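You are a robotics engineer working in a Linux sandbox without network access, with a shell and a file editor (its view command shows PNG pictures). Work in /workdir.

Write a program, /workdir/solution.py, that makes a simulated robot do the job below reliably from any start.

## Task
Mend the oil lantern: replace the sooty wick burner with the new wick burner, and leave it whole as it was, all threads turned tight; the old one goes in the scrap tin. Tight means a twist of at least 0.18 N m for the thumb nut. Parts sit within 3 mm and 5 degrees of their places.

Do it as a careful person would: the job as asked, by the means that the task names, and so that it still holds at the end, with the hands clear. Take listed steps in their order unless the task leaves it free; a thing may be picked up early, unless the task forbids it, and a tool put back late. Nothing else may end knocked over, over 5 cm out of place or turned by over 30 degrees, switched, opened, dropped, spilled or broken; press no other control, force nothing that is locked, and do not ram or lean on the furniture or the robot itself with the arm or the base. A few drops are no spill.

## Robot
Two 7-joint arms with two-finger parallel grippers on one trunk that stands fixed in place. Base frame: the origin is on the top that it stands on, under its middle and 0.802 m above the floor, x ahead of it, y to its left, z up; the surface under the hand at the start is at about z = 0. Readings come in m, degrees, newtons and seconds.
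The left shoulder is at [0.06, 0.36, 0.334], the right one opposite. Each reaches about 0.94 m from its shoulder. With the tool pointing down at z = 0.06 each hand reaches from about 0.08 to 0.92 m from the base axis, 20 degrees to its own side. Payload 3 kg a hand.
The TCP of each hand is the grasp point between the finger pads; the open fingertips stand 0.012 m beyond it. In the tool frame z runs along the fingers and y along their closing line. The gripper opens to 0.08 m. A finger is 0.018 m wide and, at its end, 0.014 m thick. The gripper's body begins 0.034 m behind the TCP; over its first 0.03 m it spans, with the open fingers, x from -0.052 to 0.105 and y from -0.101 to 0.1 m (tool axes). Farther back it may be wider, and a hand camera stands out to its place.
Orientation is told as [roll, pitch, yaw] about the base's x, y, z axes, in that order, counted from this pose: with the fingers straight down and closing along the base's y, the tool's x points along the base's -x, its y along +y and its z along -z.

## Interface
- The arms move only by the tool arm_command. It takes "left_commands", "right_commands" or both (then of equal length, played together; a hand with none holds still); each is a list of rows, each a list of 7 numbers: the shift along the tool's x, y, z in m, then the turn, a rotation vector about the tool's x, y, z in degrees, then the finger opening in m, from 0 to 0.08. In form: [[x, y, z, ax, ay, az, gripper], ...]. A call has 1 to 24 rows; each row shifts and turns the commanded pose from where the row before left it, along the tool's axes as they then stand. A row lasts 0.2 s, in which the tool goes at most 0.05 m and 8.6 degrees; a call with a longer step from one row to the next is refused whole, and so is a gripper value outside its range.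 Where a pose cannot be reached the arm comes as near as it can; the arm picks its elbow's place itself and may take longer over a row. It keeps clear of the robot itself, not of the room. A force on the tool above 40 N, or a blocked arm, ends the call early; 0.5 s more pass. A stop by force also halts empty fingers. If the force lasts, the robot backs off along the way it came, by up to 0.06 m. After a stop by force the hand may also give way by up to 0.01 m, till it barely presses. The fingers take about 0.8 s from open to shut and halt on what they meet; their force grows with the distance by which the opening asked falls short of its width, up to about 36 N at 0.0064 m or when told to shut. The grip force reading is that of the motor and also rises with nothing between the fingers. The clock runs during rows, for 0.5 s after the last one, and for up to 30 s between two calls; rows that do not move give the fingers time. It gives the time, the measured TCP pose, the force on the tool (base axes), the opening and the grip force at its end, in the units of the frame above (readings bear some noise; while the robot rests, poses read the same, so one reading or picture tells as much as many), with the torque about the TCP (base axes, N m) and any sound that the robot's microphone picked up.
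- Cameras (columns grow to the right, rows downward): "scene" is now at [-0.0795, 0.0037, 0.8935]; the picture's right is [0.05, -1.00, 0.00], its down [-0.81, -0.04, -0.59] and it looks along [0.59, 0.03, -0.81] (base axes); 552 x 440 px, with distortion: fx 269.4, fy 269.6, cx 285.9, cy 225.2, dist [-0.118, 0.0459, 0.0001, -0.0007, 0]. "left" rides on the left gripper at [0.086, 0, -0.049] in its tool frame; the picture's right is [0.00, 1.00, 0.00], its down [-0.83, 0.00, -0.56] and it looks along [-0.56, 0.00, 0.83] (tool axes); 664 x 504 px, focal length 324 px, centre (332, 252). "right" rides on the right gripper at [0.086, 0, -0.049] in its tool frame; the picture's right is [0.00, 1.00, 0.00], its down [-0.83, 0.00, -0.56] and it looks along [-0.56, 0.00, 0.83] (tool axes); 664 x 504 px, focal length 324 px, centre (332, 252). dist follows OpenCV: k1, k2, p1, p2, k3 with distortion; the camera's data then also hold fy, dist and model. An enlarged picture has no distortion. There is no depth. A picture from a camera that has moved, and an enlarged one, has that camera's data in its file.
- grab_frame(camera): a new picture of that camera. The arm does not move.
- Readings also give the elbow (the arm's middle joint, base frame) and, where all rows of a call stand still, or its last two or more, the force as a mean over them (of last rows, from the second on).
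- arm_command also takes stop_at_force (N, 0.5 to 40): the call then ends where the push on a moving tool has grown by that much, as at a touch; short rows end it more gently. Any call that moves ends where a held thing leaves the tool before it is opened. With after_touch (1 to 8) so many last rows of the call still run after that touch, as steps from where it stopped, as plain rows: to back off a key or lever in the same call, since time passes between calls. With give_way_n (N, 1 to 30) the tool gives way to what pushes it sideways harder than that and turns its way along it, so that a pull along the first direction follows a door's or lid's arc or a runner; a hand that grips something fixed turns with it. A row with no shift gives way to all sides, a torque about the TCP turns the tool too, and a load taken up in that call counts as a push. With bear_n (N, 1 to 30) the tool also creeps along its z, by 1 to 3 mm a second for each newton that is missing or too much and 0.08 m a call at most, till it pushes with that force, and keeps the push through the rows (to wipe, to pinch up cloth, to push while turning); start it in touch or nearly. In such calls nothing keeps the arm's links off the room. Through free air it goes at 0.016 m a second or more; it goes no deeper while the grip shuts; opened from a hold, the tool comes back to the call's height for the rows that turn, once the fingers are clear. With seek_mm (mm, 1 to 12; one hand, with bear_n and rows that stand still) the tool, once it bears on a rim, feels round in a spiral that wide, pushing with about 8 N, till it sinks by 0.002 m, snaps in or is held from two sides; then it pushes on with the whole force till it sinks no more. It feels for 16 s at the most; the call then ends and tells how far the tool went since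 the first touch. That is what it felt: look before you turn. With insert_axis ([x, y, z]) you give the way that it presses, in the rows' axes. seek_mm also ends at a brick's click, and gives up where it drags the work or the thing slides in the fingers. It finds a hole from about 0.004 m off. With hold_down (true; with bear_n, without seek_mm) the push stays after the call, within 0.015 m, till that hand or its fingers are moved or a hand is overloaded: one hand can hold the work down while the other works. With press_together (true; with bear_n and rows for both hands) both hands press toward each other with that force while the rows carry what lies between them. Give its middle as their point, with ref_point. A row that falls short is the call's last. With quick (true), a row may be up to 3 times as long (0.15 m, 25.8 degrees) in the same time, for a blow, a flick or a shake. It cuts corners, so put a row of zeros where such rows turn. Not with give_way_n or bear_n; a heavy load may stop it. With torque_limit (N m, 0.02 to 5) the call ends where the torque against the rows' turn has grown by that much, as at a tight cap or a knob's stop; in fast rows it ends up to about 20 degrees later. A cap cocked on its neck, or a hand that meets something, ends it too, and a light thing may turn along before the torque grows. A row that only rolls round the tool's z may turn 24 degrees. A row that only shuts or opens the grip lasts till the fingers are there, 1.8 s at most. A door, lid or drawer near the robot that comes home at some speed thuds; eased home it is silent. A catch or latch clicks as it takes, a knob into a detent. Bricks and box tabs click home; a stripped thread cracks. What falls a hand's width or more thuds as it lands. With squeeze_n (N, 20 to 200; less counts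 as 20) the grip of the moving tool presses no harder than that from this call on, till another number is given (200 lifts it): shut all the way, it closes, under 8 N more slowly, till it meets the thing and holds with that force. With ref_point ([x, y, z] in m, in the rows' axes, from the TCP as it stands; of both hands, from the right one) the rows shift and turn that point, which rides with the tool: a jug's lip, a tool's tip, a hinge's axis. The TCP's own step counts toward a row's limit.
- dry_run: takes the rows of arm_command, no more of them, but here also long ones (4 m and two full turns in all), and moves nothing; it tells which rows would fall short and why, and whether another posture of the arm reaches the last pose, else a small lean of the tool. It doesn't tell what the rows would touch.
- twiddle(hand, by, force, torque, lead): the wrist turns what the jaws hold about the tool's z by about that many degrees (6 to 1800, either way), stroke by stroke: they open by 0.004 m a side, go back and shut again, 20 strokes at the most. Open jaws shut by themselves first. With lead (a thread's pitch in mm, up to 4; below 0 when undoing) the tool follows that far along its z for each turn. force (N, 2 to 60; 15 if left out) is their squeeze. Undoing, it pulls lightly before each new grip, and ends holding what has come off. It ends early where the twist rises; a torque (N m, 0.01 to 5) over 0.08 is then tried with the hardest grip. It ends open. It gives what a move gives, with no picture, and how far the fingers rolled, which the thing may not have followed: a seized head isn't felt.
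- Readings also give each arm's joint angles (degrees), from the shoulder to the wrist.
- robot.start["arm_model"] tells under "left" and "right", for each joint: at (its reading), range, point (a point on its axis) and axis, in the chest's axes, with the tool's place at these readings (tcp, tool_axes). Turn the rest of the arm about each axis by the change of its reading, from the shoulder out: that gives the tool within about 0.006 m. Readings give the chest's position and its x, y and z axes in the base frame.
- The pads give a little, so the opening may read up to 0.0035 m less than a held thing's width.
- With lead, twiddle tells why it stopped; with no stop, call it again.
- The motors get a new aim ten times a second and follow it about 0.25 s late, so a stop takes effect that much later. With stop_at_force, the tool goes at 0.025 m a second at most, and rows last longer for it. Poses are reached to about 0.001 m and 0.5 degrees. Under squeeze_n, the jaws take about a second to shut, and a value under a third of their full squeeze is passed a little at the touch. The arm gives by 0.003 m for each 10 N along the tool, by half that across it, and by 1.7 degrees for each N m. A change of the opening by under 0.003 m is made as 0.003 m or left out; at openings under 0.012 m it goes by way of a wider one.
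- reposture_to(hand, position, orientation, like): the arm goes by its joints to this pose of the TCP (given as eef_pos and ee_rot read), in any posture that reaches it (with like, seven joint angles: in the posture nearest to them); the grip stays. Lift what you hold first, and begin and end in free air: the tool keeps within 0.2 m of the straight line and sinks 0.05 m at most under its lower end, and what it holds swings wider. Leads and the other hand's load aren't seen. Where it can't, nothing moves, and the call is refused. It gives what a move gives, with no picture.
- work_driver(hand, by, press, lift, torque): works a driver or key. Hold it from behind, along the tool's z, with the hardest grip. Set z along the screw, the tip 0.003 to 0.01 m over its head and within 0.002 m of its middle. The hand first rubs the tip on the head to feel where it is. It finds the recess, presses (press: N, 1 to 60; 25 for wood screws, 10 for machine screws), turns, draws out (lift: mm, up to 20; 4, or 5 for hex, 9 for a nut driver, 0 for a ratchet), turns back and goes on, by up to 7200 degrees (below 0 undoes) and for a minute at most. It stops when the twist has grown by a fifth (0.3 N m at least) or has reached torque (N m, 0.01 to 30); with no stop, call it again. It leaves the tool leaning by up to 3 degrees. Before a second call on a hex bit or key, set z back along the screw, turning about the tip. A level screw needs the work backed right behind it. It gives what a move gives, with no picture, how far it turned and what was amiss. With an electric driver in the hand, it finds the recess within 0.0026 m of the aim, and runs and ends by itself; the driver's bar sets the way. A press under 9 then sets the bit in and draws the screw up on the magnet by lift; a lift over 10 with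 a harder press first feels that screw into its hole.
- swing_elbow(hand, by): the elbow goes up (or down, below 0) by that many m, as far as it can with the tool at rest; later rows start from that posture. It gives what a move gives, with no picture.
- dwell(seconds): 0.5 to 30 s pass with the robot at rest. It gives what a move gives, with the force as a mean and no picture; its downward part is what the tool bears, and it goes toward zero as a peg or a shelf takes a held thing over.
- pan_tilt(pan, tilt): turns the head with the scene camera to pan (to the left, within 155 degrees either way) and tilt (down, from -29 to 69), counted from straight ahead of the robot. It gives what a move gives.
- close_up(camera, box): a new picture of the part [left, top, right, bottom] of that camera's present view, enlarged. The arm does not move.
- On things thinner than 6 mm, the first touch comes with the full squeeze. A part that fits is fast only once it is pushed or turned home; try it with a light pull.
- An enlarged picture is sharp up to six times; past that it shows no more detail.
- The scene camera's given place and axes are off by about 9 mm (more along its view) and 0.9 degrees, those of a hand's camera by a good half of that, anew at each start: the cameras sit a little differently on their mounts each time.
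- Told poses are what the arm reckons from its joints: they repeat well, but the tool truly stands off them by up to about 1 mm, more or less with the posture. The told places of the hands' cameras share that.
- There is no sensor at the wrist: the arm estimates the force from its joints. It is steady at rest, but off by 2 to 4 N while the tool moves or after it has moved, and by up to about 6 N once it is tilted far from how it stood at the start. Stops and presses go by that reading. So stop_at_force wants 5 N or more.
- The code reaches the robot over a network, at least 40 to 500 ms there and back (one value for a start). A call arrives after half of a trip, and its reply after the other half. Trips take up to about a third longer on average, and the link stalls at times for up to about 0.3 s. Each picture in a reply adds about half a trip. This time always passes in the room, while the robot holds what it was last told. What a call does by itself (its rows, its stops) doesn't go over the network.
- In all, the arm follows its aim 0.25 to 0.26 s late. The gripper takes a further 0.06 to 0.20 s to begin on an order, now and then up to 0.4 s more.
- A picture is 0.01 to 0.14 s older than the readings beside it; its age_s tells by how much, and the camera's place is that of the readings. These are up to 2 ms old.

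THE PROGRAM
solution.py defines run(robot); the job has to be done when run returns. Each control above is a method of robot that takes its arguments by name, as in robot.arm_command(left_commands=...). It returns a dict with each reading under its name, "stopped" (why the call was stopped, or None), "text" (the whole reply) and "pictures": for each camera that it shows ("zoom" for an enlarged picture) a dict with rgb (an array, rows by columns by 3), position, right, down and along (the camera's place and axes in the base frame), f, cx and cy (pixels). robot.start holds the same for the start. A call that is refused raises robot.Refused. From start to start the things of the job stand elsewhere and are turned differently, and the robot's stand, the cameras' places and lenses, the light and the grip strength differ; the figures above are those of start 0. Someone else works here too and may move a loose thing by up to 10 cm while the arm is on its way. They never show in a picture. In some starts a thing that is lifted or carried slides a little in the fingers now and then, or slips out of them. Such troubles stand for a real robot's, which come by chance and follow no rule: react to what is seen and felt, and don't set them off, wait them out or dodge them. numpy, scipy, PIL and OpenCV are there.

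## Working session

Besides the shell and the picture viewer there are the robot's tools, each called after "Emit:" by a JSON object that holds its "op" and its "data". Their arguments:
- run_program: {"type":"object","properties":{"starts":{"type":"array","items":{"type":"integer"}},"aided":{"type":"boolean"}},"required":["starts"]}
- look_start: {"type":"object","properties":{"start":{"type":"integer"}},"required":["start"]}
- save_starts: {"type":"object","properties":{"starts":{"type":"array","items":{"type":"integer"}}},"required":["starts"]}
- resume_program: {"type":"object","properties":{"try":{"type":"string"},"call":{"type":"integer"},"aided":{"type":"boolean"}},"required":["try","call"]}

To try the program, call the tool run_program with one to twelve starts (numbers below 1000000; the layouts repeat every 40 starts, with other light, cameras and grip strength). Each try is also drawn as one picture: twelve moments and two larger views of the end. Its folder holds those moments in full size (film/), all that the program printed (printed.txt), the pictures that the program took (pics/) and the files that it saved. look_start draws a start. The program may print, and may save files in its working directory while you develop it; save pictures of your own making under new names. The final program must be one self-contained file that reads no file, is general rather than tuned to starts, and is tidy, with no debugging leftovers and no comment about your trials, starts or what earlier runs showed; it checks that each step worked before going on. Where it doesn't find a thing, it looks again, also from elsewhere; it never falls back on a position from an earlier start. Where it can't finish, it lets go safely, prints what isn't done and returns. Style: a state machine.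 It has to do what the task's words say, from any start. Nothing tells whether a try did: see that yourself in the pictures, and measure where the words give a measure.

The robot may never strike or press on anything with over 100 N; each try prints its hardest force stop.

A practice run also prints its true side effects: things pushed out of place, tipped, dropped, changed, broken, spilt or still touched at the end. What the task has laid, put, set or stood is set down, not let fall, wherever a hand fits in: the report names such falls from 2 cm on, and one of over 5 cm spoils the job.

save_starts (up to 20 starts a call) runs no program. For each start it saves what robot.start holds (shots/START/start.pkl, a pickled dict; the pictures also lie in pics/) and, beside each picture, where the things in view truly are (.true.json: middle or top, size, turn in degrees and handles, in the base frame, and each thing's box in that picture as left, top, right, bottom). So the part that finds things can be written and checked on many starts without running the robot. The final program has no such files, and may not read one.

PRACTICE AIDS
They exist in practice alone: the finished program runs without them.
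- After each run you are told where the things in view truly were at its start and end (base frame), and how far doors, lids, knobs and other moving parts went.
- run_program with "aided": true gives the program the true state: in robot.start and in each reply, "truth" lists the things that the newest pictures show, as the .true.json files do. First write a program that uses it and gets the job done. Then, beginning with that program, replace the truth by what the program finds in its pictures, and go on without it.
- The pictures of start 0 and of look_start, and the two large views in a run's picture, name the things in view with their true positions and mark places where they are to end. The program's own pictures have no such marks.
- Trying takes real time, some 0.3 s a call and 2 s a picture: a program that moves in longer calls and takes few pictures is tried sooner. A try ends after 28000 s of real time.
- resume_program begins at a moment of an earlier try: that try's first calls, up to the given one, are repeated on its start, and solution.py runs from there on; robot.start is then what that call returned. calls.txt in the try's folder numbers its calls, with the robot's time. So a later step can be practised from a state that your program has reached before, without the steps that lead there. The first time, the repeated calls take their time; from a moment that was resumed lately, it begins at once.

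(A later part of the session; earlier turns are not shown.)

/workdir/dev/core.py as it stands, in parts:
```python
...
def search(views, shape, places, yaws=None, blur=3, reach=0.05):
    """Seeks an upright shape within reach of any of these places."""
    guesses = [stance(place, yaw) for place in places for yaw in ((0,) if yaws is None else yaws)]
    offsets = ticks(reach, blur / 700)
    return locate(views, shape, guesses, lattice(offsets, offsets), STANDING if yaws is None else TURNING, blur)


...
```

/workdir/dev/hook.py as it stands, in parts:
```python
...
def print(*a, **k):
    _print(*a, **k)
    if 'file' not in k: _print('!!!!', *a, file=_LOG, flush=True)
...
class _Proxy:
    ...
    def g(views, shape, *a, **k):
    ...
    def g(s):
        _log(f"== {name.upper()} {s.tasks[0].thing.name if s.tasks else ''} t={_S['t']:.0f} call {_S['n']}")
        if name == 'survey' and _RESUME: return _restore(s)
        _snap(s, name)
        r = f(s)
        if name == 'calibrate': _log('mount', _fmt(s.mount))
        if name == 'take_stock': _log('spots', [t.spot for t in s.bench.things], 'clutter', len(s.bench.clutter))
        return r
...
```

View /workdir/v/m1.png

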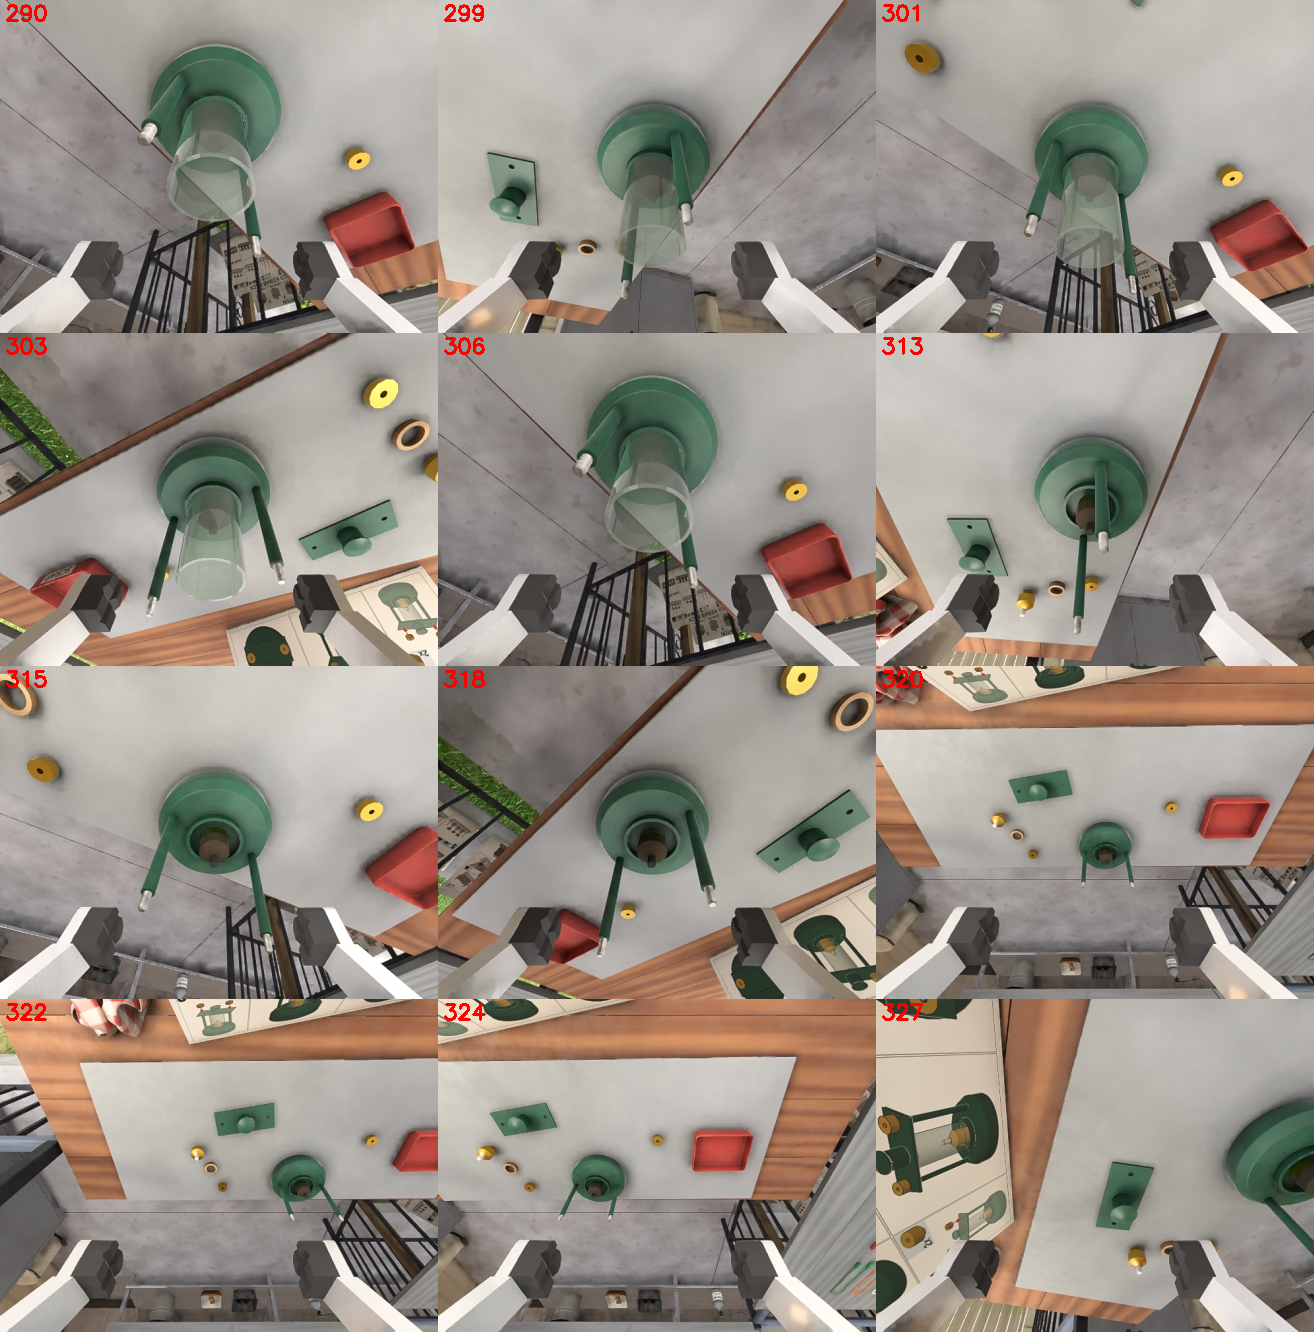

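```bash
cd /workdir; grep -n "mount\|calibrate" runs/068_start24015/log.txt | cut -c1-220; grep -n "^== FIT" runs/068_start24015/log.txt | tr '\n' ';'; echo; awk '/^== FIT first thumb/{p=1} p' runs/068_start24015/log.txt | cut -c1-215 | head -36
```

```text
16:    [2] calibrate.search [11] (548.5,-102.0,10.0) y99.7 p0.0 r0.0 q0.72 0.5s
29:    [3] calibrate.fit [11, 13, 15, 17, 19, 21, 23] (562.0,-101.1,10.0) y100.2 p0.0 r0.0 q0.94 1.7s
30:mount (4.6,7.7,8.8) y-0.3 p0.1 r-0.6
403:== FIT new burner t=571 call 289;435:== FIT chimney t=620 call 310;469:== FIT hood t=677 call 334;500:== FIT first thumb nut t=718 call 354;770:== FIT second thumb nut t=1026 call 566;838:== FIT second thumb nut t=1133 call 627;935:== FIT second thumb nut t=1292 call 707;1003:== FIT second thumb nut t=1400 call 768;1101:== FIT second thumb nut t=1565 call 851;1169:== FIT second thumb nut t=1677 call 912;1269:== FIT second thumb nut t=1845 call 997;1337:== FIT second thumb nut t=1954 call 1058;1435:== FIT second thumb nut t=2120 call 1141;1503:== FIT second thumb nut t=2230 call 1202;1600:== FIT second thumb nut t=2390 call 1282;1668:== FIT second thumb nut t=2498 call 1343;1812:== FIT second thumb nut t=2746 call 1455;1880:== FIT second thumb nut t=2856 call 1516;1979:== FIT second thumb nut t=3028 call 1600;2048:== FIT second thumb nut t=3138 call 1662;
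== FIT first thumb nut t=718 call 354
#355 724s r 22r (556.9,-125.2,231.8) y147.1 p0.0 r0.0 e[-0.5 -0.2 -0.4] [ 0.2 -0.1  0.1] F[ 0.5 -1.1 -1.3] Tz0.03 w23.7/0 J-7,9,32,125,-6,48,-118  
#356 T L(570,-92,10 y102) new(571,-92,50 y-88) ch(570,-91,50 y92) hd(569,-91,152 y102) n(557,-126,215 y-140 t1) n(723,-284,10 y43) old(654,172,14 y45) tin(651,167,10 y90)
    [107] see_held.locate [356] (558.2,-124.6,214.7) y147.3 p-0.2 r0.1 q0.77 0.0s
    [108] see_held.locate [356] (557.8,-124.3,214.5) y147.3 p-0.9 r0.0 q0.83 0.1s
      grasp (1.0,0.1,-16.6) y-0.0 p-0.1 r0.0
    [109] see_lantern.fit [356] (570.5,-90.6,10.0) y101.9 p0.0 r0.0 q0.74 0.0s
#357 726s r 6r (582.2,-141.9,231.6) y146.9 p0.1 r0.0 e[ 0.5 -0.  -0.2] [-0.2  0.2 -0.1] F[ 0.4 -0.6 -1.7] Tz-0.35 w23.7/0 J-7,11,31,122,-8,49,-118  
#358 729s r 12r (582.2,-141.9,193.8) y146.9 p0.1 r0.0 e[ 0.1 -0.7  0.5] [-0.2  0.2 -0.1] F[ 0.2 -0.7 -0.2] Tz-0.13 w23.7/0 J-6,15,30,123,-11,44,-116 stop8 
#359 731s r 8r (582.2,-141.9,186.7) y146.9 p0.1 r0.0 e[ 0.5  0.3 -0. ] [ 0.3 -0.2  0.2] F[-1.  -0.7 -0.7] Tz-0.07 w23.7/0 J-6,16,30,123,-12,44,-116 stop8 
#360 733s r 8r (582.4,-141.7,175.5) y147.1 p0.0 r0.1 e[0.1 0.  6.6] [ 0.1 -0.1  0.1] F[ 0.5 -0.5 -0.8] Tz-0.05 w23.7/0 J-6,17,29,123,-12,43,-116 stop5 stopped in row 5 : the force on the tool changed by as much as w
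#361 734s r 5r (582.4,-141.8,175.7) y147.1 p0.0 r0.1 e[0.2 0.1 6.4] [ 0.1 -0.1  0.1] F[ 0.5 -0.4 -0.7] Tz-0.05 w23.7/0 J-6,17,29,123,-12,43,-116 stop5 stopped in row 3 : the force on the tool changed by as much as w
#362 736s r 6r (582.4,-141.8,185.8) y147.1 p0.0 r0.1 e[-0.   0.1 -0.8] [ 0.1 -0.1  0.1] F[ 0.3 -0.8 -1.3] Tz-0.28 w23.7/0 J-6,16,30,123,-12,44,-116  
#363 738s r 5r (582.3,-142.3,186.8) y147.7 p0.1 r0.0 e[0.1 0.  0.2] [-0.   0.2 -0.1] F[-0.2 -0.3 -1.2] Tz-0.27 w23.7/0 J-6,16,30,123,-12,43,-117 stop8 
#364 740s r 8r (582.4,-142.3,175.7) y147.7 p0.2 r-0.0 e[ 0.  -0.1  6.3] [-0.   0.1 -0.1] F[-1.1 -0.4 -0.3] Tz-0.04 w23.7/0 J-6,17,29,123,-12,42,-117 stop5 stopped in row 5 : the force on the tool changed by as much 
#365 741s r 5r (582.4,-142.3,175.6) y147.7 p0.2 r-0.0 e[0.1 0.  6.4] [-0.   0.1 -0.1] F[-1.3 -0.6 -0.6] Tz0.0 w23.7/0 J-6,17,29,123,-12,42,-117 stop5 stopped in row 3 : the force on the tool changed by as much as wa
#366 743s r 6r (582.4,-142.3,185.8) y147.7 p0.2 r-0.0 e[-0.3 -0.2 -0.7] [-0.   0.1 -0.1] F[ 0.5 -0.7 -0.8] Tz-0.28 w23.7/0 J-6,16,30,123,-12,43,-117  
#367 744s r 5r (582.4,-141.4,186.7) y146.1 p0.1 r0.0 e[-0.2 -0.2  0.3] [-0.1 -0.1  0.1] F[-0.3 -1.3 -0.6] Tz-0.22 w23.7/0 J-6,16,29,123,-12,44,-115 stop8 
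#368 746s r 8r (582.3,-141.5,175.7) y146.1 p0.0 r0.1 e[-0.1 -0.   6.4] [ 0. -0.  0.] F[-0.8 -0.3 -0.2] Tz-0.04 w23.7/0 J-6,17,29,123,-12,43,-115 stop5 stopped in row 5 : the force on the tool changed by as much as w
#369 747s r 5r (582.3,-141.5,175.7) y146.1 p0.0 r0.1 e[-0.   0.   6.4] [-0.1 -0.   0. ] F[-0.6 -0.7  0.3] Tz-0.1 w23.7/0 J-6,17,29,123,-12,43,-115 stop5 stopped in row 3 : the force on the tool changed by as much as
#370 749s r 6r (582.3,-141.5,185.8) y146.1 p0.0 r0.1 e[-0.1 -0.  -0.5] [-0.1 -0.   0. ] F[-0.1 -0.9 -1.6] Tz-0.22 w23.7/0 J-6,16,29,123,-12,43,-115  
#371 751s r 5r (581.5,-142.2,186.8) y146.9 p0.1 r-0.0 e[-0.2  0.4  0.2] [ 0.2 -0.1  0.1] F[-0.5 -0.8 -2.1] Tz-0.19 w23.7/0 J-6,16,30,123,-12,44,-116 stop8 
#372 752s r 8r (581.4,-142.0,175.7) y147.0 p0.1 r0.0 e[0.3 0.3 6.2] [ 0.1 -0.1  0.1] F[-0.3 -1.   0.6] Tz0.05 w23.7/0 J-6,17,29,123,-12,43,-116 stop5 stopped in row 6 : the force on the tool changed by as much as wa
#373 754s r 5r (581.4,-142.0,175.9) y147.0 p0.1 r0.0 e[0.1 0.2 5.8] [ 0.1 -0.2  0.1] F[-0.3 -1.   0.3] Tz-0.06 w23.7/0 J-6,17,29,123,-12,43,-116 stop5 stopped in row 3 : the force on the tool changed by as much as w
#374 756s r 7r (581.4,-142.0,185.8) y147.0 p0.1 r0.0 e[-0.1  0.1 -0.6] [ 0.1 -0.1  0.1] F[ 0.2 -0.4 -1.7] Tz-0.27 w23.7/0 J-6,16,30,123,-12,43,-116  
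#375 758s r 6r (583.1,-142.2,186.8) y147.7 p0.1 r0.0 e[0.2 0.4 0.1] [-0.1  0.3 -0.1] F[ 0.  -0.6 -1.3] Tz-0.16 w23.7/0 J-6,16,30,123,-12,43,-117 stop8 
#376 759s r 8r (583.2,-142.0,175.7) y147.7 p0.2 r-0.0 e[ 0.1 -0.2  6.3] [-0.1  0.2 -0.1] F[-0.6 -0.6 -0.5] Tz-0.06 w23.7/0 J-6,17,29,123,-12,42,-116 stop5 stopped in row 5 : the force on the tool changed by as much 
#377 761s r 5r (583.3,-142.0,175.6) y147.7 p0.2 r-0.0 e[ 0.  -0.2  6.4] [-0.1  0.2 -0.1] F[-0.9 -0.6 -0.8] Tz-0.14 w23.7/0 J-6,17,29,123,-12,42,-116 stop5 stopped in row 3 : the force on the tool changed by as much 
#378 762s r 6r (583.2,-142.0,185.8) y147.7 p0.2 r-0.0 e[ 0.1 -0.4 -0.7] [-0.1  0.2 -0.1] F[-0.5 -0.4 -2. ] Tz-0.18 w23.7/0 J-6,16,29,123,-12,43,-117  
#379 764s r 6r (581.8,-141.0,186.7) y146.1 p0.1 r0.0 e[-0.4  0.   0.4] [ 0.2 -0.2 -0.2] F[ 0.4 -0.1 -0.3] Tz-0.14 w23.7/0 J-6,16,30,123,-11,43,-116 stop8 
#380 766s r 8r (581.6,-141.0,175.7) y146.2 p0.0 r-0.1 e[ 0.3 -0.2  6.2] [ 0.1 -0.1 -0.1] F[-0.2 -0.2  0.9] Tz-0.12 w23.7/0 J-6,17,29,123,-12,43,-116 stop5 stopped in row 5 : the force on the tool changed by as much 
#381 767s r 5r (581.6,-141.0,175.9) y146.2 p0.0 r-0.1 e[ 0.3 -0.3  6. ] [ 0.1 -0.1 -0.1] F[-0.4 -0.7  0.4] Tz-0.16 w23.7/0 J-6,17,29,123,-12,43,-116 stop5 stopped in row 3 : the force on the tool changed by as much 
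#382 769s r 6r (581.6,-141.0,185.8) y146.2 p0.0 r-0.1 e[ 0.1 -0.4  0.3] [ 0.1 -0.1 -0.1] F[-0.5 -0.8 -0.9] Tz-0.17 w23.7/0 J-6,16,30,123,-11,43,-116  
#383 771s r 5r (581.8,-142.9,186.7) y146.9 p0.1 r0.0 e[-0.4 -0.  -0.1] [-0.1 -0.2 -0.2] F[ 0.3  0.3 -1. ] Tz-0.11 w23.7/0 J-7,16,30,123,-11,43,-116 stop8 
#384 772s r 8r (581.6,-142.9,175.5) y146.9 p0.0 r-0.1 e[0.3 0.3 6.4] [ 0.  -0.1 -0.1] F[-0.6 -0.5  0.1] Tz-0.05 w23.7/0 J-6,17,29,123,-12,43,-116 stop5 stopped in row 5 : the force on the tool changed by as much as 
#385 774s r 5r (581.6,-142.9,175.9) y146.9 p0.0 r-0.1 e[0.3 0.4 6. ] [ 0.  -0.2 -0.1] F[-0.5 -0.5 -0.1] Tz-0.11 w23.7/0 J-6,17,29,123,-12,43,-116 stop5 stopped in row 3 : the force on the tool changed by as much as 
```

```bash
cd /workdir; awk '/^== FIT second thumb/{p=1} p' runs/068_start24015/log.txt | cut -c1-200 | head -72
```

```text
== FIT second thumb nut t=1026 call 566
#567 1029s r 14r (631.3,-156.9,231.9) y79.6 p-0.0 r0.0 e[ 0.9  0.3 -0.1] [-0.2  0.1  0.1] F[ 1.1 -1.  -0.5] Tz-0.01 w23.7/0 J0,17,20,112,-8,52,-55  
#568 1032s r 14r (539.4,-32.0,231.9) y152.4 p-0.0 r0.0 e[-0.2  0.2 -0.7] [-0.2  0.1 -0. ] F[ 0.3 -0.6 -1.4] Tz0.02 w23.7/0 J2,15,34,118,-11,50,-110  
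#569 T L(581,-96,10 y108) new(581,-95,50 y-82) ch(581,-95,50 y99) hd(581,-95,151 y108) n(596,-146,155 y-173) n(539,-32,212 y-172) old(654,173,14 y45) tin(651,168,10 y90)
    [158] see_held.locate [569] (539.9,-30.4,211.8) y152.2 p0.1 r-0.1 q0.86 0.0s
    [159] see_held.locate [569] (539.8,-30.4,211.8) y152.2 p0.0 r-0.1 q0.87 0.2s
      grasp (1.8,0.0,-19.3) y0.0 p0.0 r-0.1
    [160] see_lantern.fit [569] (582.0,-95.3,10.0) y107.4 p0.0 r0.0 q0.68 0.1s
#570 1035s r 6r (568.1,-46.4,231.6) y152.4 p-0.0 r0.1 e[ 0.1  0.4 -0.1] [ 0.2  0.1 -0.1] F[ 0.  -1.1 -0.4] Tz0.08 w23.7/0 J1,17,33,114,-12,51,-113  
#571 1038s r 12r (568.0,-46.4,196.5) y152.4 p-0.0 r0.1 e[-0.1 -0.3 -0.2] [ 0.2  0.1 -0.1] F[ 0.5 -0.4  0. ] Tz-0.09 w23.7/0 J2,21,32,116,-15,47,-111 stop8 
#572 1040s r 8r (568.1,-46.4,189.5) y152.4 p-0.0 r0.1 e[ 0.2 -0.1 -0.1] [ 0.2 -0.3  0.1] F[-0.1  0.  -0.2] Tz-0.09 w23.7/0 J2,22,31,116,-15,47,-111 stop8 
#573 1042s r 8r (568.1,-46.5,178.3) y152.5 p-0.2 r0.2 e[0.6 0.2 6.3] [ 0.1 -0.1  0. ] F[-0.9 -1.1  0.5] Tz-0.25 w23.7/0 J2,22,31,116,-15,47,-111 stop5 stopped in row 6 : the force on the tool changed 
#574 1043s r 5r (568.1,-46.5,178.6) y152.5 p-0.2 r0.2 e[0.5 0.2 6. ] [ 0.1 -0.1  0. ] F[-0.2 -0.6 -0.1] Tz-0.2 w23.7/0 J2,22,31,116,-15,47,-111 stop5 stopped in row 3 : the force on the tool changed b
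#575 1045s r 6r (568.1,-46.5,188.5) y152.5 p-0.2 r0.2 e[-0. -0.  0.] [ 0.1 -0.1  0. ] F[ 0.5 -0.9 -1.7] Tz-0.19 w23.7/0 J2,22,31,116,-15,47,-111  
#576 1047s r 5r (568.3,-46.9,189.5) y153.2 p0.0 r0.1 e[-0.4  0.4  0.2] [-0.1  0.1 -0.1] F[ 0.4 -0.2 -0.9] Tz-0.23 w23.7/0 J2,21,31,116,-15,46,-111 stop8 
#577 1048s r 8r (568.1,-46.7,178.4) y153.2 p0.1 r0.1 e[-0.1  0.1  6.2] [-0.1  0.  -0.1] F[ 0.3 -1.3  1.5] Tz-0.1 w23.7/0 J2,22,31,116,-16,46,-111 stop5 stopped in row 5 : the force on the tool changed
#578 1050s r 5r (568.1,-46.7,178.6) y153.2 p0.1 r0.1 e[0.  0.1 6. ] [-0.1  0.  -0.1] F[ 0.5 -1.5  1.4] Tz-0.13 w23.7/0 J2,22,31,116,-16,46,-111 stop5 stopped in row 3 : the force on the tool changed b
#579 1052s r 6r (568.1,-46.7,188.5) y153.2 p0.1 r0.1 e[-0.1  0.  -0.3] [-0.1  0.  -0.1] F[ 0.  -1.3 -1.7] Tz-0.28 w23.7/0 J2,22,31,116,-15,46,-111  
#580 1053s r 5r (568.3,-45.8,189.5) y151.6 p-0.0 r0.1 e[ 0.2 -0.3 -0.1] [ 0.3  0.1 -0.1] F[ 0.6 -1.9 -2. ] Tz-0.11 w23.7/0 J2,22,31,116,-15,47,-110 stop8 
#581 1055s r 8r (568.4,-46.0,178.3) y151.8 p0.0 r0.1 e[ 0.4 -0.   6.6] [ 0.1  0.1 -0.1] F[ 0.3 -1.   0. ] Tz-0.1 w23.7/0 J2,22,31,116,-16,46,-110 stop5 stopped in row 5 : the force on the tool changed
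#582 1056s r 5r (568.4,-46.0,178.5) y151.8 p0.0 r0.1 e[ 0.5 -0.   6.4] [ 0.1  0.1 -0.1] F[ 0.3 -1.   0. ] Tz-0.12 w23.7/0 J2,22,31,116,-16,46,-110 stop5 stopped in row 3 : the force on the tool change
#583 1058s r 6r (568.4,-46.0,188.5) y151.8 p0.0 r0.1 e[ 0.1 -0.  -0.5] [ 0.1  0.1 -0.1] F[ 0.3 -0.5 -1.1] Tz-0.31 w23.7/0 J2,22,31,116,-15,46,-110  
#584 1060s r 5r (567.4,-46.8,189.6) y152.4 p0.0 r0.1 e[0.2 0.1 0.3] [-0.  -0.   0.3] F[ 0.2 -1.1 -0.8] Tz-0.36 w23.7/0 J2,21,31,116,-15,47,-110 stop8 
#585 1062s r 8r (567.5,-46.8,178.5) y152.4 p0.0 r0.2 e[0.1 0.1 6.2] [-0.  -0.   0.2] F[-0.1 -0.9  0.3] Tz-0.21 w23.7/0 J2,22,31,116,-16,47,-110 stop5 stopped in row 5 : the force on the tool changed b
#586 1063s r 5r (567.4,-46.8,178.7) y152.4 p0.0 r0.2 e[0.2 0.1 6. ] [-0.  -0.   0.2] F[ 0.  -0.8  0.5] Tz-0.2 w23.7/0 J2,22,31,116,-16,47,-110 stop5 stopped in row 3 : the force on the tool changed by
#587 1065s r 6r (567.5,-46.8,188.5) y152.4 p0.0 r0.2 e[ 0.   0.1 -0.8] [-0.  -0.   0.2] F[-0.2 -0.7 -0.8] Tz-0.25 w23.7/0 J2,22,31,116,-16,47,-110  
#588 1066s r 6r (569.0,-46.7,189.5) y153.2 p-0.0 r0.1 e[-0.6 -0.3  0. ] [-0.3  0.   0.3] F[ 0.4 -1.3 -1.8] Tz-0.11 w23.7/0 J2,22,31,116,-15,47,-111 stop8 
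#589 1068s r 8r (568.7,-46.9,178.3) y153.1 p-0.0 r0.3 e[0.1 0.3 6.4] [-0.2  0.   0.1] F[ 0.  -1.3 -0.2] Tz-0.03 w23.7/0 J2,22,31,116,-16,47,-111 stop5 stopped in row 5 : the force on the tool changed 
#590 1069s r 5r (568.6,-46.9,178.7) y153.1 p-0.0 r0.3 e[0.3 0.4 6. ] [-0.2  0.   0.1] F[ 0.  -1.3  0. ] Tz-0.01 w23.7/0 J2,22,31,116,-16,47,-111 stop5 stopped in row 3 : the force on the tool changed 
#591 1071s r 6r (568.7,-46.9,188.5) y153.1 p-0.0 r0.3 e[ 0.2  0.6 -0.3] [-0.2  0.   0.1] F[ 1.4 -0.4 -1.2] Tz-0.17 w23.7/0 J2,22,31,116,-16,47,-111  
#592 1073s r 5r (567.5,-45.5,189.5) y151.6 p0.0 r0.1 e[ 0.2 -0.2  0.3] [ 0.4 -0.2  0. ] F[ 1.1 -1.4 -0.9] Tz-0.25 w23.7/0 J2,22,31,116,-15,47,-110 stop8 
#593 1075s r 8r (567.6,-45.6,178.5) y151.8 p-0.1 r0.1 e[0.3 0.1 6. ] [ 0.2 -0.1  0. ] F[ 0.8 -0.9 -0.3] Tz0.03 w23.7/0 J2,22,31,116,-16,46,-110 stop5 stopped in row 5 : the force on the tool changed b
#594 1076s r 4r (567.6,-45.6,178.5) y151.8 p-0.1 r0.1 e[0.3 0.2 6. ] [ 0.2 -0.1  0. ] F[ 1.2 -0.8 -0.2] Tz0.09 w23.7/0 J2,22,31,116,-16,46,-110 stop5 stopped in row 3 : the force on the tool changed b
#595 1078s r 7r (567.6,-45.6,188.5) y151.8 p-0.1 r0.1 e[ 0.3  0.4 -0.2] [ 0.2 -0.1  0. ] F[-0.1 -1.  -0.8] Tz-0.08 w23.7/0 J2,22,31,116,-15,47,-110  
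#596 1080s r 6r (567.9,-47.5,189.5) y152.4 p0.0 r0.1 e[ 0.2 -0.2  0.5] [-0.4  0.3 -0.2] F[-0.1 -0.7 -0.3] Tz-0.1 w23.7/0 J2,21,31,116,-15,46,-110 stop8 
#597 1082s r 8r (568.0,-47.6,178.6) y152.2 p0.2 r-0.0 e[-0.3  0.   5.9] [-0.2  0.  -0.1] F[-0.4 -1.4  0.2] Tz0.01 w23.7/0 J2,22,31,116,-16,46,-110 stop5 stopped in row 6 : the force on the tool change
#598 1083s r 4r (568.0,-47.6,178.5) y152.2 p0.2 r-0.0 e[-0.2  0.   6. ] [-0.2  0.1 -0.1] F[ 0.4 -1.7  0.6] Tz0.0 w23.7/0 J2,22,31,116,-16,46,-110 stop5 stopped in row 3 : the force on the tool changed
#599 1085s r 7r (568.0,-47.6,188.5) y152.2 p0.2 r-0.0 e[-0.3  0.   0. ] [-0.2  0.1 -0.1] F[ 0.  -0.7 -1.5] Tz-0.27 w23.7/0 J2,21,31,116,-15,46,-110  
#600 1087s r 6r (569.0,-45.7,189.5) y153.3 p-0.0 r0.1 e[-0.2  0.2 -0. ] [ 0.3 -0.2 -0. ] F[-0.2 -1.6 -1.2] Tz0.01 w23.7/0 J2,22,32,116,-15,47,-112 stop8 
#601 1088s r 8r (568.9,-45.6,178.3) y153.4 p-0.1 r0.1 e[0.3 0.2 6.2] [ 0.2 -0.1 -0. ] F[-0.6 -0.9  0.1] Tz-0.12 w23.7/0 J2,22,31,116,-16,46,-111 stop5 stopped in row 6 : the force on the tool changed 
#602 1090s r 4r (568.9,-45.6,178.5) y153.4 p-0.1 r0.1 e[0.4 0.3 6. ] [ 0.2 -0.1 -0. ] F[-0.7 -0.4  0.2] Tz-0.1 w23.7/0 J2,22,31,115,-16,47,-111 stop5 stopped in row 3 : the force on the tool changed b
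#603 1092s r 7r (568.9,-45.6,188.5) y153.4 p-0.1 r0.1 e[0.2 0.4 0.1] [ 0.1 -0.1 -0. ] F[ 0.  -0.9 -1. ] Tz-0.24 w23.7/0 J2,22,32,115,-15,47,-112  
#604 1094s r 6r (566.8,-46.3,189.6) y151.6 p0.0 r0.1 e[ 0.   0.1 -0.5] [ 0.2 -0.2 -0. ] F[-1.  -1.7 -0.7] Tz-0.13 w23.7/0 J2,21,31,116,-15,47,-110 stop8 
#605 1096s r 8r (566.8,-46.3,178.8) y151.7 p-0.1 r0.1 e[-0.1 -0.   5.8] [ 0.1 -0.1 -0. ] F[-0.5 -0.5  0.2] Tz-0.19 w23.7/0 J2,22,31,116,-15,46,-110 stop5 stopped in row 5 : the force on the tool chang
#606 1097s r 5r (566.7,-46.3,178.6) y151.7 p-0.1 r0.1 e[0.1 0.1 6. ] [ 0.1 -0.1 -0. ] F[-0.6 -0.4  0.3] Tz-0.17 w23.7/0 J2,22,31,116,-15,46,-110 stop5 stopped in row 3 : the force on the tool changed 
#607 1099s r 6r (566.7,-46.3,188.5) y151.7 p-0.1 r0.1 e[-0.1 -0.3  0.4] [ 0.1 -0.1 -0. ] F[ 0.3 -0.8 -1.4] Tz-0.41 w23.7/0 J2,21,31,116,-15,47,-110  
#608 1100s r 6r (568.9,-47.5,189.5) y152.4 p-0.0 r0.1 e[ 0.2 -0.2  0.2] [-0.1  0.3 -0.2] F[ 0.   0.  -1.5] Tz-0.4 w23.7/0 J2,21,31,116,-15,46,-110 stop8 
#609 1102s r 8r (569.0,-47.6,178.4) y152.4 p0.1 r-0.0 e[-0.  -0.1  6.4] [ 0.   0.2 -0.1] F[ 0.3 -1.3  0.1] Tz-0.25 w23.7/0 J2,22,31,116,-16,46,-110 stop5 stopped in row 5 : the force on the tool chang
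#610 1103s r 5r (569.1,-47.6,178.4) y152.4 p0.1 r-0.0 e[-0.1 -0.1  6.4] [-0.1  0.2 -0.1] F[ 0.7 -1.6  0.6] Tz-0.26 w23.7/0 J2,22,31,116,-16,46,-110 stop5 stopped in row 3 : the force on the tool chang
#611 1105s r 6r (569.0,-47.6,188.5) y152.4 p0.1 r-0.0 e[-0.2 -0.1 -0.9] [-0.1  0.2 -0.1] F[ 0.4 -1.8 -1.3] Tz-0.21 w23.7/0 J2,22,31,116,-16,46,-110  
#612 1107s r 6r (568.2,-45.0,189.5) y153.2 p-0.0 r0.1 e[-0.3 -0.3 -0.1] [ 0.1 -0.2 -0. ] F[ 0.7 -1.  -0.7] Tz-0.2 w23.7/0 J2,22,32,116,-15,47,-111 stop8 
#613 1109s r 8r (568.0,-45.2,178.3) y153.3 p-0.1 r0.1 e[0.2 0.1 6.3] [ 0.  -0.1 -0. ] F[-0.8 -1.1  0.6] Tz-0.12 w23.7/0 J2,22,31,116,-16,46,-111 stop5 stopped in row 5 : the force on the tool changed 
#614 1110s r 5r (568.0,-45.2,178.6) y153.3 p-0.1 r0.1 e[0.2 0.1 6. ] [ 0.  -0.1 -0. ] F[-0.8 -1.   0.8] Tz-0.1 w23.7/0 J2,22,31,116,-16,46,-111 stop5 stopped in row 3 : the force on the tool changed b
#615 1112s r 6r (568.0,-45.2,188.5) y153.3 p-0.1 r0.1 e[ 0.3 -0.   0.1] [ 0.  -0.1 -0. ] F[ 0.8 -1.8 -0.2] Tz0.0 w23.7/0 J2,22,32,116,-15,47,-111  
#616 1114s r 6r (567.0,-47.5,189.6) y151.6 p0.0 r0.1 e[0.4 0.3 0. ] [0.2 0.1 0.4] F[ 0.7 -1.5 -0.9] Tz-0.3 w23.7/0 J2,21,31,116,-15,47,-110 stop8 
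#617 1115s r 8r (567.2,-47.4,178.4) y151.7 p0.1 r0.3 e[0.2 0.4 6.3] [0.1 0.  0.2] F[ 0.7 -0.6 -0.1] Tz-0.19 w23.7/0 J2,22,31,116,-16,47,-110 stop5 stopped in row 5 : the force on the tool changed by a
#618 1117s r 5r (567.1,-47.4,178.7) y151.7 p0.1 r0.3 e[0.5 0.4 6. ] [0.1 0.  0.2] F[ 0.8 -0.6  0.1] Tz-0.2 w23.7/0 J2,22,31,116,-16,47,-109 stop5 stopped in row 3 : the force on the tool changed by as
#619 1118s r 6r (567.2,-47.4,188.5) y151.7 p0.1 r0.3 e[ 0.   0.2 -0.5] [0.1 0.  0.2] F[ 0.9 -2.1 -1.1] Tz-0.22 w23.7/0 J2,22,31,116,-16,47,-110  
#620 1120s r 6r (569.6,-46.3,189.5) y152.4 p0.0 r0.1 e[-0.6  0.   0.4] [-0.1 -0.1 -0.1] F[ 0.3 -1.1 -0.7] Tz-0.06 w23.7/0 J2,22,32,116,-15,47,-111 stop8 
#621 1122s r 8r (569.3,-46.3,178.5) y152.4 p-0.0 r0.1 e[-0.1  0.2  6. ] [-0.1 -0.1 -0.1] F[ 0.1 -0.4 -0.2] Tz-0.18 w23.7/0 J2,22,31,116,-16,46,-110 stop5 stopped in row 6 : the force on the tool chang
#622 1124s r 4r (569.3,-46.3,178.5) y152.4 p-0.0 r0.1 e[0.  0.2 6. ] [-0.1 -0.1 -0.1] F[-0.3 -0.3 -0.1] Tz-0.17 w23.7/0 J2,22,31,116,-16,46,-110 stop5 stopped in row 3 : the force on the tool changed 
#623 1126s r 7r (569.3,-46.3,188.5) y152.4 p-0.0 r0.1 e[-0.1  0.  -0.3] [-0.1 -0.1 -0.1] F[ 0.1 -0.8 -1.5] Tz-0.26 w23.7/0 J2,22,31,116,-15,47,-110  
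#624 1127s r 6r (566.8,-45.4,189.6) y153.2 p-0.0 r0.1 e[0.2 0.4 0.4] [-0.4 -0.2 -0.1] F[ 0.6 -1.2 -1.4] Tz-0.08 w23.7/0 J2,21,32,116,-15,47,-111 stop8 
#625 1129s r 8r (566.9,-45.2,178.6) y153.0 p-0.1 r0.1 e[ 0.3 -0.   6. ] [-0.2 -0.1  0. ] F[-1.  -0.8 -0.8] Tz-0.23 w23.7/0 J2,22,31,116,-16,46,-111 stop5 stopped in row 5 : the force on the tool chang
#626 1130s r 5r (566.9,-45.2,178.6) y153.0 p-0.1 r0.1 e[0.4 0.2 6. ] [-0.2 -0.1 -0.1] F[-1.3 -0.7 -0.5] Tz-0.23 w23.7/0 J2,22,32,116,-16,46,-111 stop5 stopped in row 3 : the force on the tool changed 
!!!! FIT: the second thumb nut does not go into its place
== NEXT_TASK second thumb nut t=1130 call 626
#627 1133s r 10r (567.3,-45.0,234.6) y152.8 p-0.2 r0.0 e[-0.7 -0.8 -0. ] [0. 0. 0.] F[-0.6 -1.  -1.9] Tz-0.14 w23.7/0 J0,17,33,114,-12,52,-113  
== FIT second thumb nut t=1133 call 627
#628 1135s r 6r (540.3,-32.1,234.7) y152.5 p0.0 r0.0 e[-0.6  0.1 -0.8] [ 0.3  0.3 -0.2] F[ 0.4 -1.6 -0.4] Tz-0.14 w23.7/0 J1,14,35,118,-11,50,-111  
#629 T L(581,-96,10 y108) new(581,-95,50 y-82) ch(581,-95,50 y99) hd(581,-95,151 y108) n(596,-146,155 y-173) n(540,-32,215 y-171) old(654,173,14 y45) tin(651,168,10 y90)
    [161] see_held.locate [629] (541.0,-30.9,215.1) y152.8 p0.3 r-0.3 q0.84 0.0s
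```

```bash
cd /workdir/dev; cat > t42.py <<'EOF'
import glob,re,sys,numpy as np
rows=[]
for f in sorted(glob.glob('/workdir/runs/04[56]*/log.txt')+glob.glob('/workdir/runs/05[014]*/log.txt')+glob.glob('/workdir/runs/06[68]*/log.txt')):
    L=open(f).read().split('\n'); m=[l for l in L if l.startswith('mount')]
    if not m: continue
    out=[]
    for i,l in enumerate(L):
        if l.startswith('== FIT') and 'nut' in l:
            j=i+1
            while j<len(L) and not L[j].startswith('== '): j+=1
            seg=L[i:j]; g=[s for s in seg if 'grasp' in s]
            if not g: continue
            n=sum(1 for s in seg if ' stop8' in s)-1
            fail=any('does not go' in s for s in seg)
            out.append(f"{re.search(r'grasp .([-0-9.]+)',g[-1]).group(1):>4}/{n}{'X' if fail else ''}")
    print(f.split('/')[-2][:16].ljust(16),m[-1][6:].ljust(38),' '.join(out[:6]))
EOF
python3 t42.py
```

```text
045_start59      (1.6,-1.1,-6.5) y0.4 p-0.1 r-0.2        0.1/1  0.3/1
045_start60      (4.7,0.2,-12.6) y-0.1 p-0.3 r0.1       -0.0/1 -0.1/1
045_start61      (2.4,-1.7,2.3) y0.1 p-0.1 r-0.9         0.0/1  0.2/1
045_start62      (-2.9,-1.4,12.9) y-0.0 p0.1 r0.2       -0.7/1 -0.7/1
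045_start63      (4.3,-3.6,1.8) y-0.1 p0.0 r-0.1         0.5/1  0.4/1
045_start64      (5.0,0.6,-8.0) y0.3 p-0.2 r-0.0        -0.1/1  0.6/1
045_start65      (3.4,1.7,-1.7) y0.3 p-0.9 r-0.8         0.4/1 -0.3/1
045_start66      (-3.9,-4.3,5.7) y0.2 p0.0 r-1.0        -0.3/1  0.1/1
045_start67      (-3.2,-1.0,11.4) y0.2 p0.4 r-0.1       -0.0/1  0.5/1
045_start68      (-4.2,-6.8,-0.3) y0.2 p-0.1 r-1.1       0.1/1 -0.1/1
045_start69      (-0.6,-0.1,5.5) y-0.1 p-0.1 r0.1       -0.1/1  0.2/2
045_start70      (4.0,-0.6,6.0) y-0.3 p0.3 r-0.8         0.2/1 -0.2/1
046_start71      (1.8,-1.7,3.0) y0.3 p-0.3 r0.0         -0.3/1 -0.4/1
046_start72      (2.6,-6.9,2.1) y-0.2 p-0.1 r-0.2       -1.1/1 -0.5/1
046_start73      (-0.6,1.6,2.3) y-0.1 p0.0 r-0.2         0.3/1  0.2/1
046_start74      (1.1,4.0,5.8) y0.3 p-0.0 r-0.6         -0.3/1 -0.5/1
046_start75      (2.6,1.0,-3.9) y0.7 p0.3 r-0.4         -1.3/1 -1.3/1
046_start76      (-2.1,1.8,-0.2) y0.3 p0.3 r-0.5         0.3/1 -0.5/1
046_start77      (-0.8,5.9,-8.6) y-0.1 p-0.0 r-0.2      -0.3/1  0.2/1
046_start78      (1.6,0.9,-8.8) y-0.4 p0.1 r-0.1        -0.5/1  0.3/1
046_start79      (-5.0,-7.1,-1.6) y-0.4 p-0.2 r0.3      -0.3/1  0.3/1
046_start80      (0.1,-2.7,0.9) y-0.3 p-0.1 r0.2        -0.6/2 -0.6/1
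046_start81      (-1.0,5.7,-5.6) y0.1 p0.5 r0.0         -0.1/1  0.6/1
046_start82      (1.0,0.8,9.7) y0.4 p0.3 r-0.4          -0.7/1 -0.1/1
050_start83      (3.2,2.1,1.7) y0.5 p0.2 r0.2           -0.1/1 -0.4/1
050_start84      (3.4,-0.2,0.6) y-0.2 p0.1 r-0.2        -0.2/1 -0.2/1
050_start85      (3.5,-2.0,12.7) y0.1 p-0.1 r-0.0       -0.3/1  0.1/1
050_start86      (0.3,-3.5,-9.5) y0.2 p-0.3 r0.5         0.6/1 -0.3/1
050_start87      (-1.2,-5.7,-3.8) y-0.1 p0.4 r-0.2       0.2/1 -0.1/5X -0.1/1
050_start88      (1.7,-0.8,-6.0) y0.2 p0.1 r0.2          0.1/1  0.0/1
050_start89      (-0.6,-0.3,-3.2) y0.1 p-0.6 r0.3       -0.3/1  0.0/1
050_start90      (-8.2,3.7,-5.9) y-0.2 p0.3 r-0.4        0.5/1 -0.1/2
050_start91      (0.9,-3.5,-5.2) y0.2 p0.1 r0.1         -0.3/1 -0.3/1
050_start92      (0.4,-2.0,-0.8) y-0.5 p-0.7 r-0.7       0.2/1  1.1/1
050_start93      (1.5,-3.2,-3.5) y-0.4 p0.2 r-0.2       -0.6/1  0.6/1
050_start94      (-1.8,-2.1,4.2) y0.2 p-0.6 r0.0         0.6/1 -0.4/1
051_start100     (2.8,1.2,-3.6) y0.3 p0.3 r-0.1          0.8/1  0.1/1
051_start101     (3.7,6.0,0.0) y-0.3 p-0.5 r0.1          0.5/1 -0.2/1
051_start102     (-0.7,-1.3,5.9) y-0.3 p0.0 r0.3         0.3/1 -0.7/1
051_start103     (-1.2,-4.8,-0.7) y0.5 p0.2 r-0.3       -0.1/1 -0.1/1
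051_start104     (1.9,-3.2,12.7) y-0.2 p0.0 r0.1        -0.1/1  0.4/1
051_start105     (2.4,-1.6,-12.9) y0.3 p-0.0 r-0.1       0.8/1  0.3/1
051_start106     (0.5,-1.6,1.7) y0.2 p-0.1 r0.3          0.3/1 -0.6/1
051_start95      (-0.2,0.8,14.3) y-0.1 p-0.1 r-0.2      -0.2/1 -0.5/1
051_start96      (-1.5,-0.2,3.6) y-0.1 p0.3 r0.0        -0.3/1 -0.1/1
051_start97      (2.3,0.6,3.8) y0.2 p-0.4 r-0.3          0.5/1 -0.2/1
051_start98      (1.8,-0.6,-4.2) y-0.3 p0.1 r0.4        -0.3/2  1.1/1
051_start99      (-2.5,-2.6,4.0) y-0.6 p-0.2 r-0.1      
054_start107     (-0.9,-1.3,12.3) y-0.3 p-0.2 r0.2      -0.0/1 -0.2/1
054_start108     (3.1,-3.4,6.1) y-0.1 p-0.3 r-0.3        0.2/1  0.9/1
054_start109     (-6.6,-0.3,5.6) y-0.1 p0.3 r0.0        -0.3/2 -0.1/1
054_start110     (-4.0,0.3,5.9) y0.2 p0.4 r0.0           0.6/1  0.6/1
054_start111     (-1.9,-4.4,7.5) y0.1 p0.1 r-0.4         0.9/1  0.1/1
054_start112     (5.2,0.9,1.0) y-0.2 p-0.1 r0.1          0.4/1 -0.2/1
054_start113     (-2.9,-0.7,-5.4) y0.5 p-0.0 r-0.1      -0.4/1 -1.0/1
054_start114     (0.0,-3.0,-11.4) y-0.1 p0.3 r-0.6       0.7/1 -0.6/1
054_start115     (-0.1,-0.2,2.3) y-0.1 p0.2 r0.2        -0.7/1  0.2/1
054_start116     (0.7,2.3,-3.0) y0.1 p-0.4 r0.3         -0.5/1 -0.2/1
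054_start117     (2.8,-1.1,7.2) y0.0 p-0.2 r-0.2         0.1/1  0.1/1
054_start118     (1.1,1.3,2.1) y-0.6 p0.5 r0.3          -0.2/1 -0.5/1
066_start119     (1.9,-4.9,5.5) y0.2 p-0.1 r0.1          0.8/1  0.6/1
066_start120     (3.0,-2.9,-2.0) y-0.6 p0.5 r0.1        -0.5/1 -0.5/1
066_start121     (1.7,3.6,3.4) y0.1 p-0.0 r-0.2          0.0/1  0.2/1
066_start122     (0.3,-0.6,-5.6) y-0.4 p0.6 r-0.1        0.5/1  0.4/1
066_start123     (0.2,-0.9,-3.6) y0.4 p0.0 r-0.4         0.5/1 -0.3/1
066_start124     (-1.2,-3.5,-2.6) y-0.1 p-0.0 r0.0      -0.3/1 -0.2/1
066_start125     (-1.2,6.3,2.6) y0.5 p0.2 r-0.5         -0.7/2  0.8/4
066_start126     (-0.7,0.9,-2.5) y-0.0 p0.0 r-0.1        0.7/1  0.5/4
068_start21012   (5.2,-2.0,1.2) y-0.1 p-0.0 r-0.5        0.3/1 -0.2/1
068_start24015   (4.6,7.7,8.8) y-0.3 p0.1 r-0.6          1.0/9  1.8/14X  1.5/14X  1.3/14X  0.7/14X  1.9/14X
```

```bash
cd /workdir && cp dev/core_067.py solution.py && md5sum solution.py dev/core.py dev/core_067.py && wc -l solution.py
```

```text
2f26d1aa34d4f05e801290a8cb638488  solution.py
2f26d1aa34d4f05e801290a8cb638488  dev/core.py
2f26d1aa34d4f05e801290a8cb638488  dev/core_067.py
1680 solution.py
```

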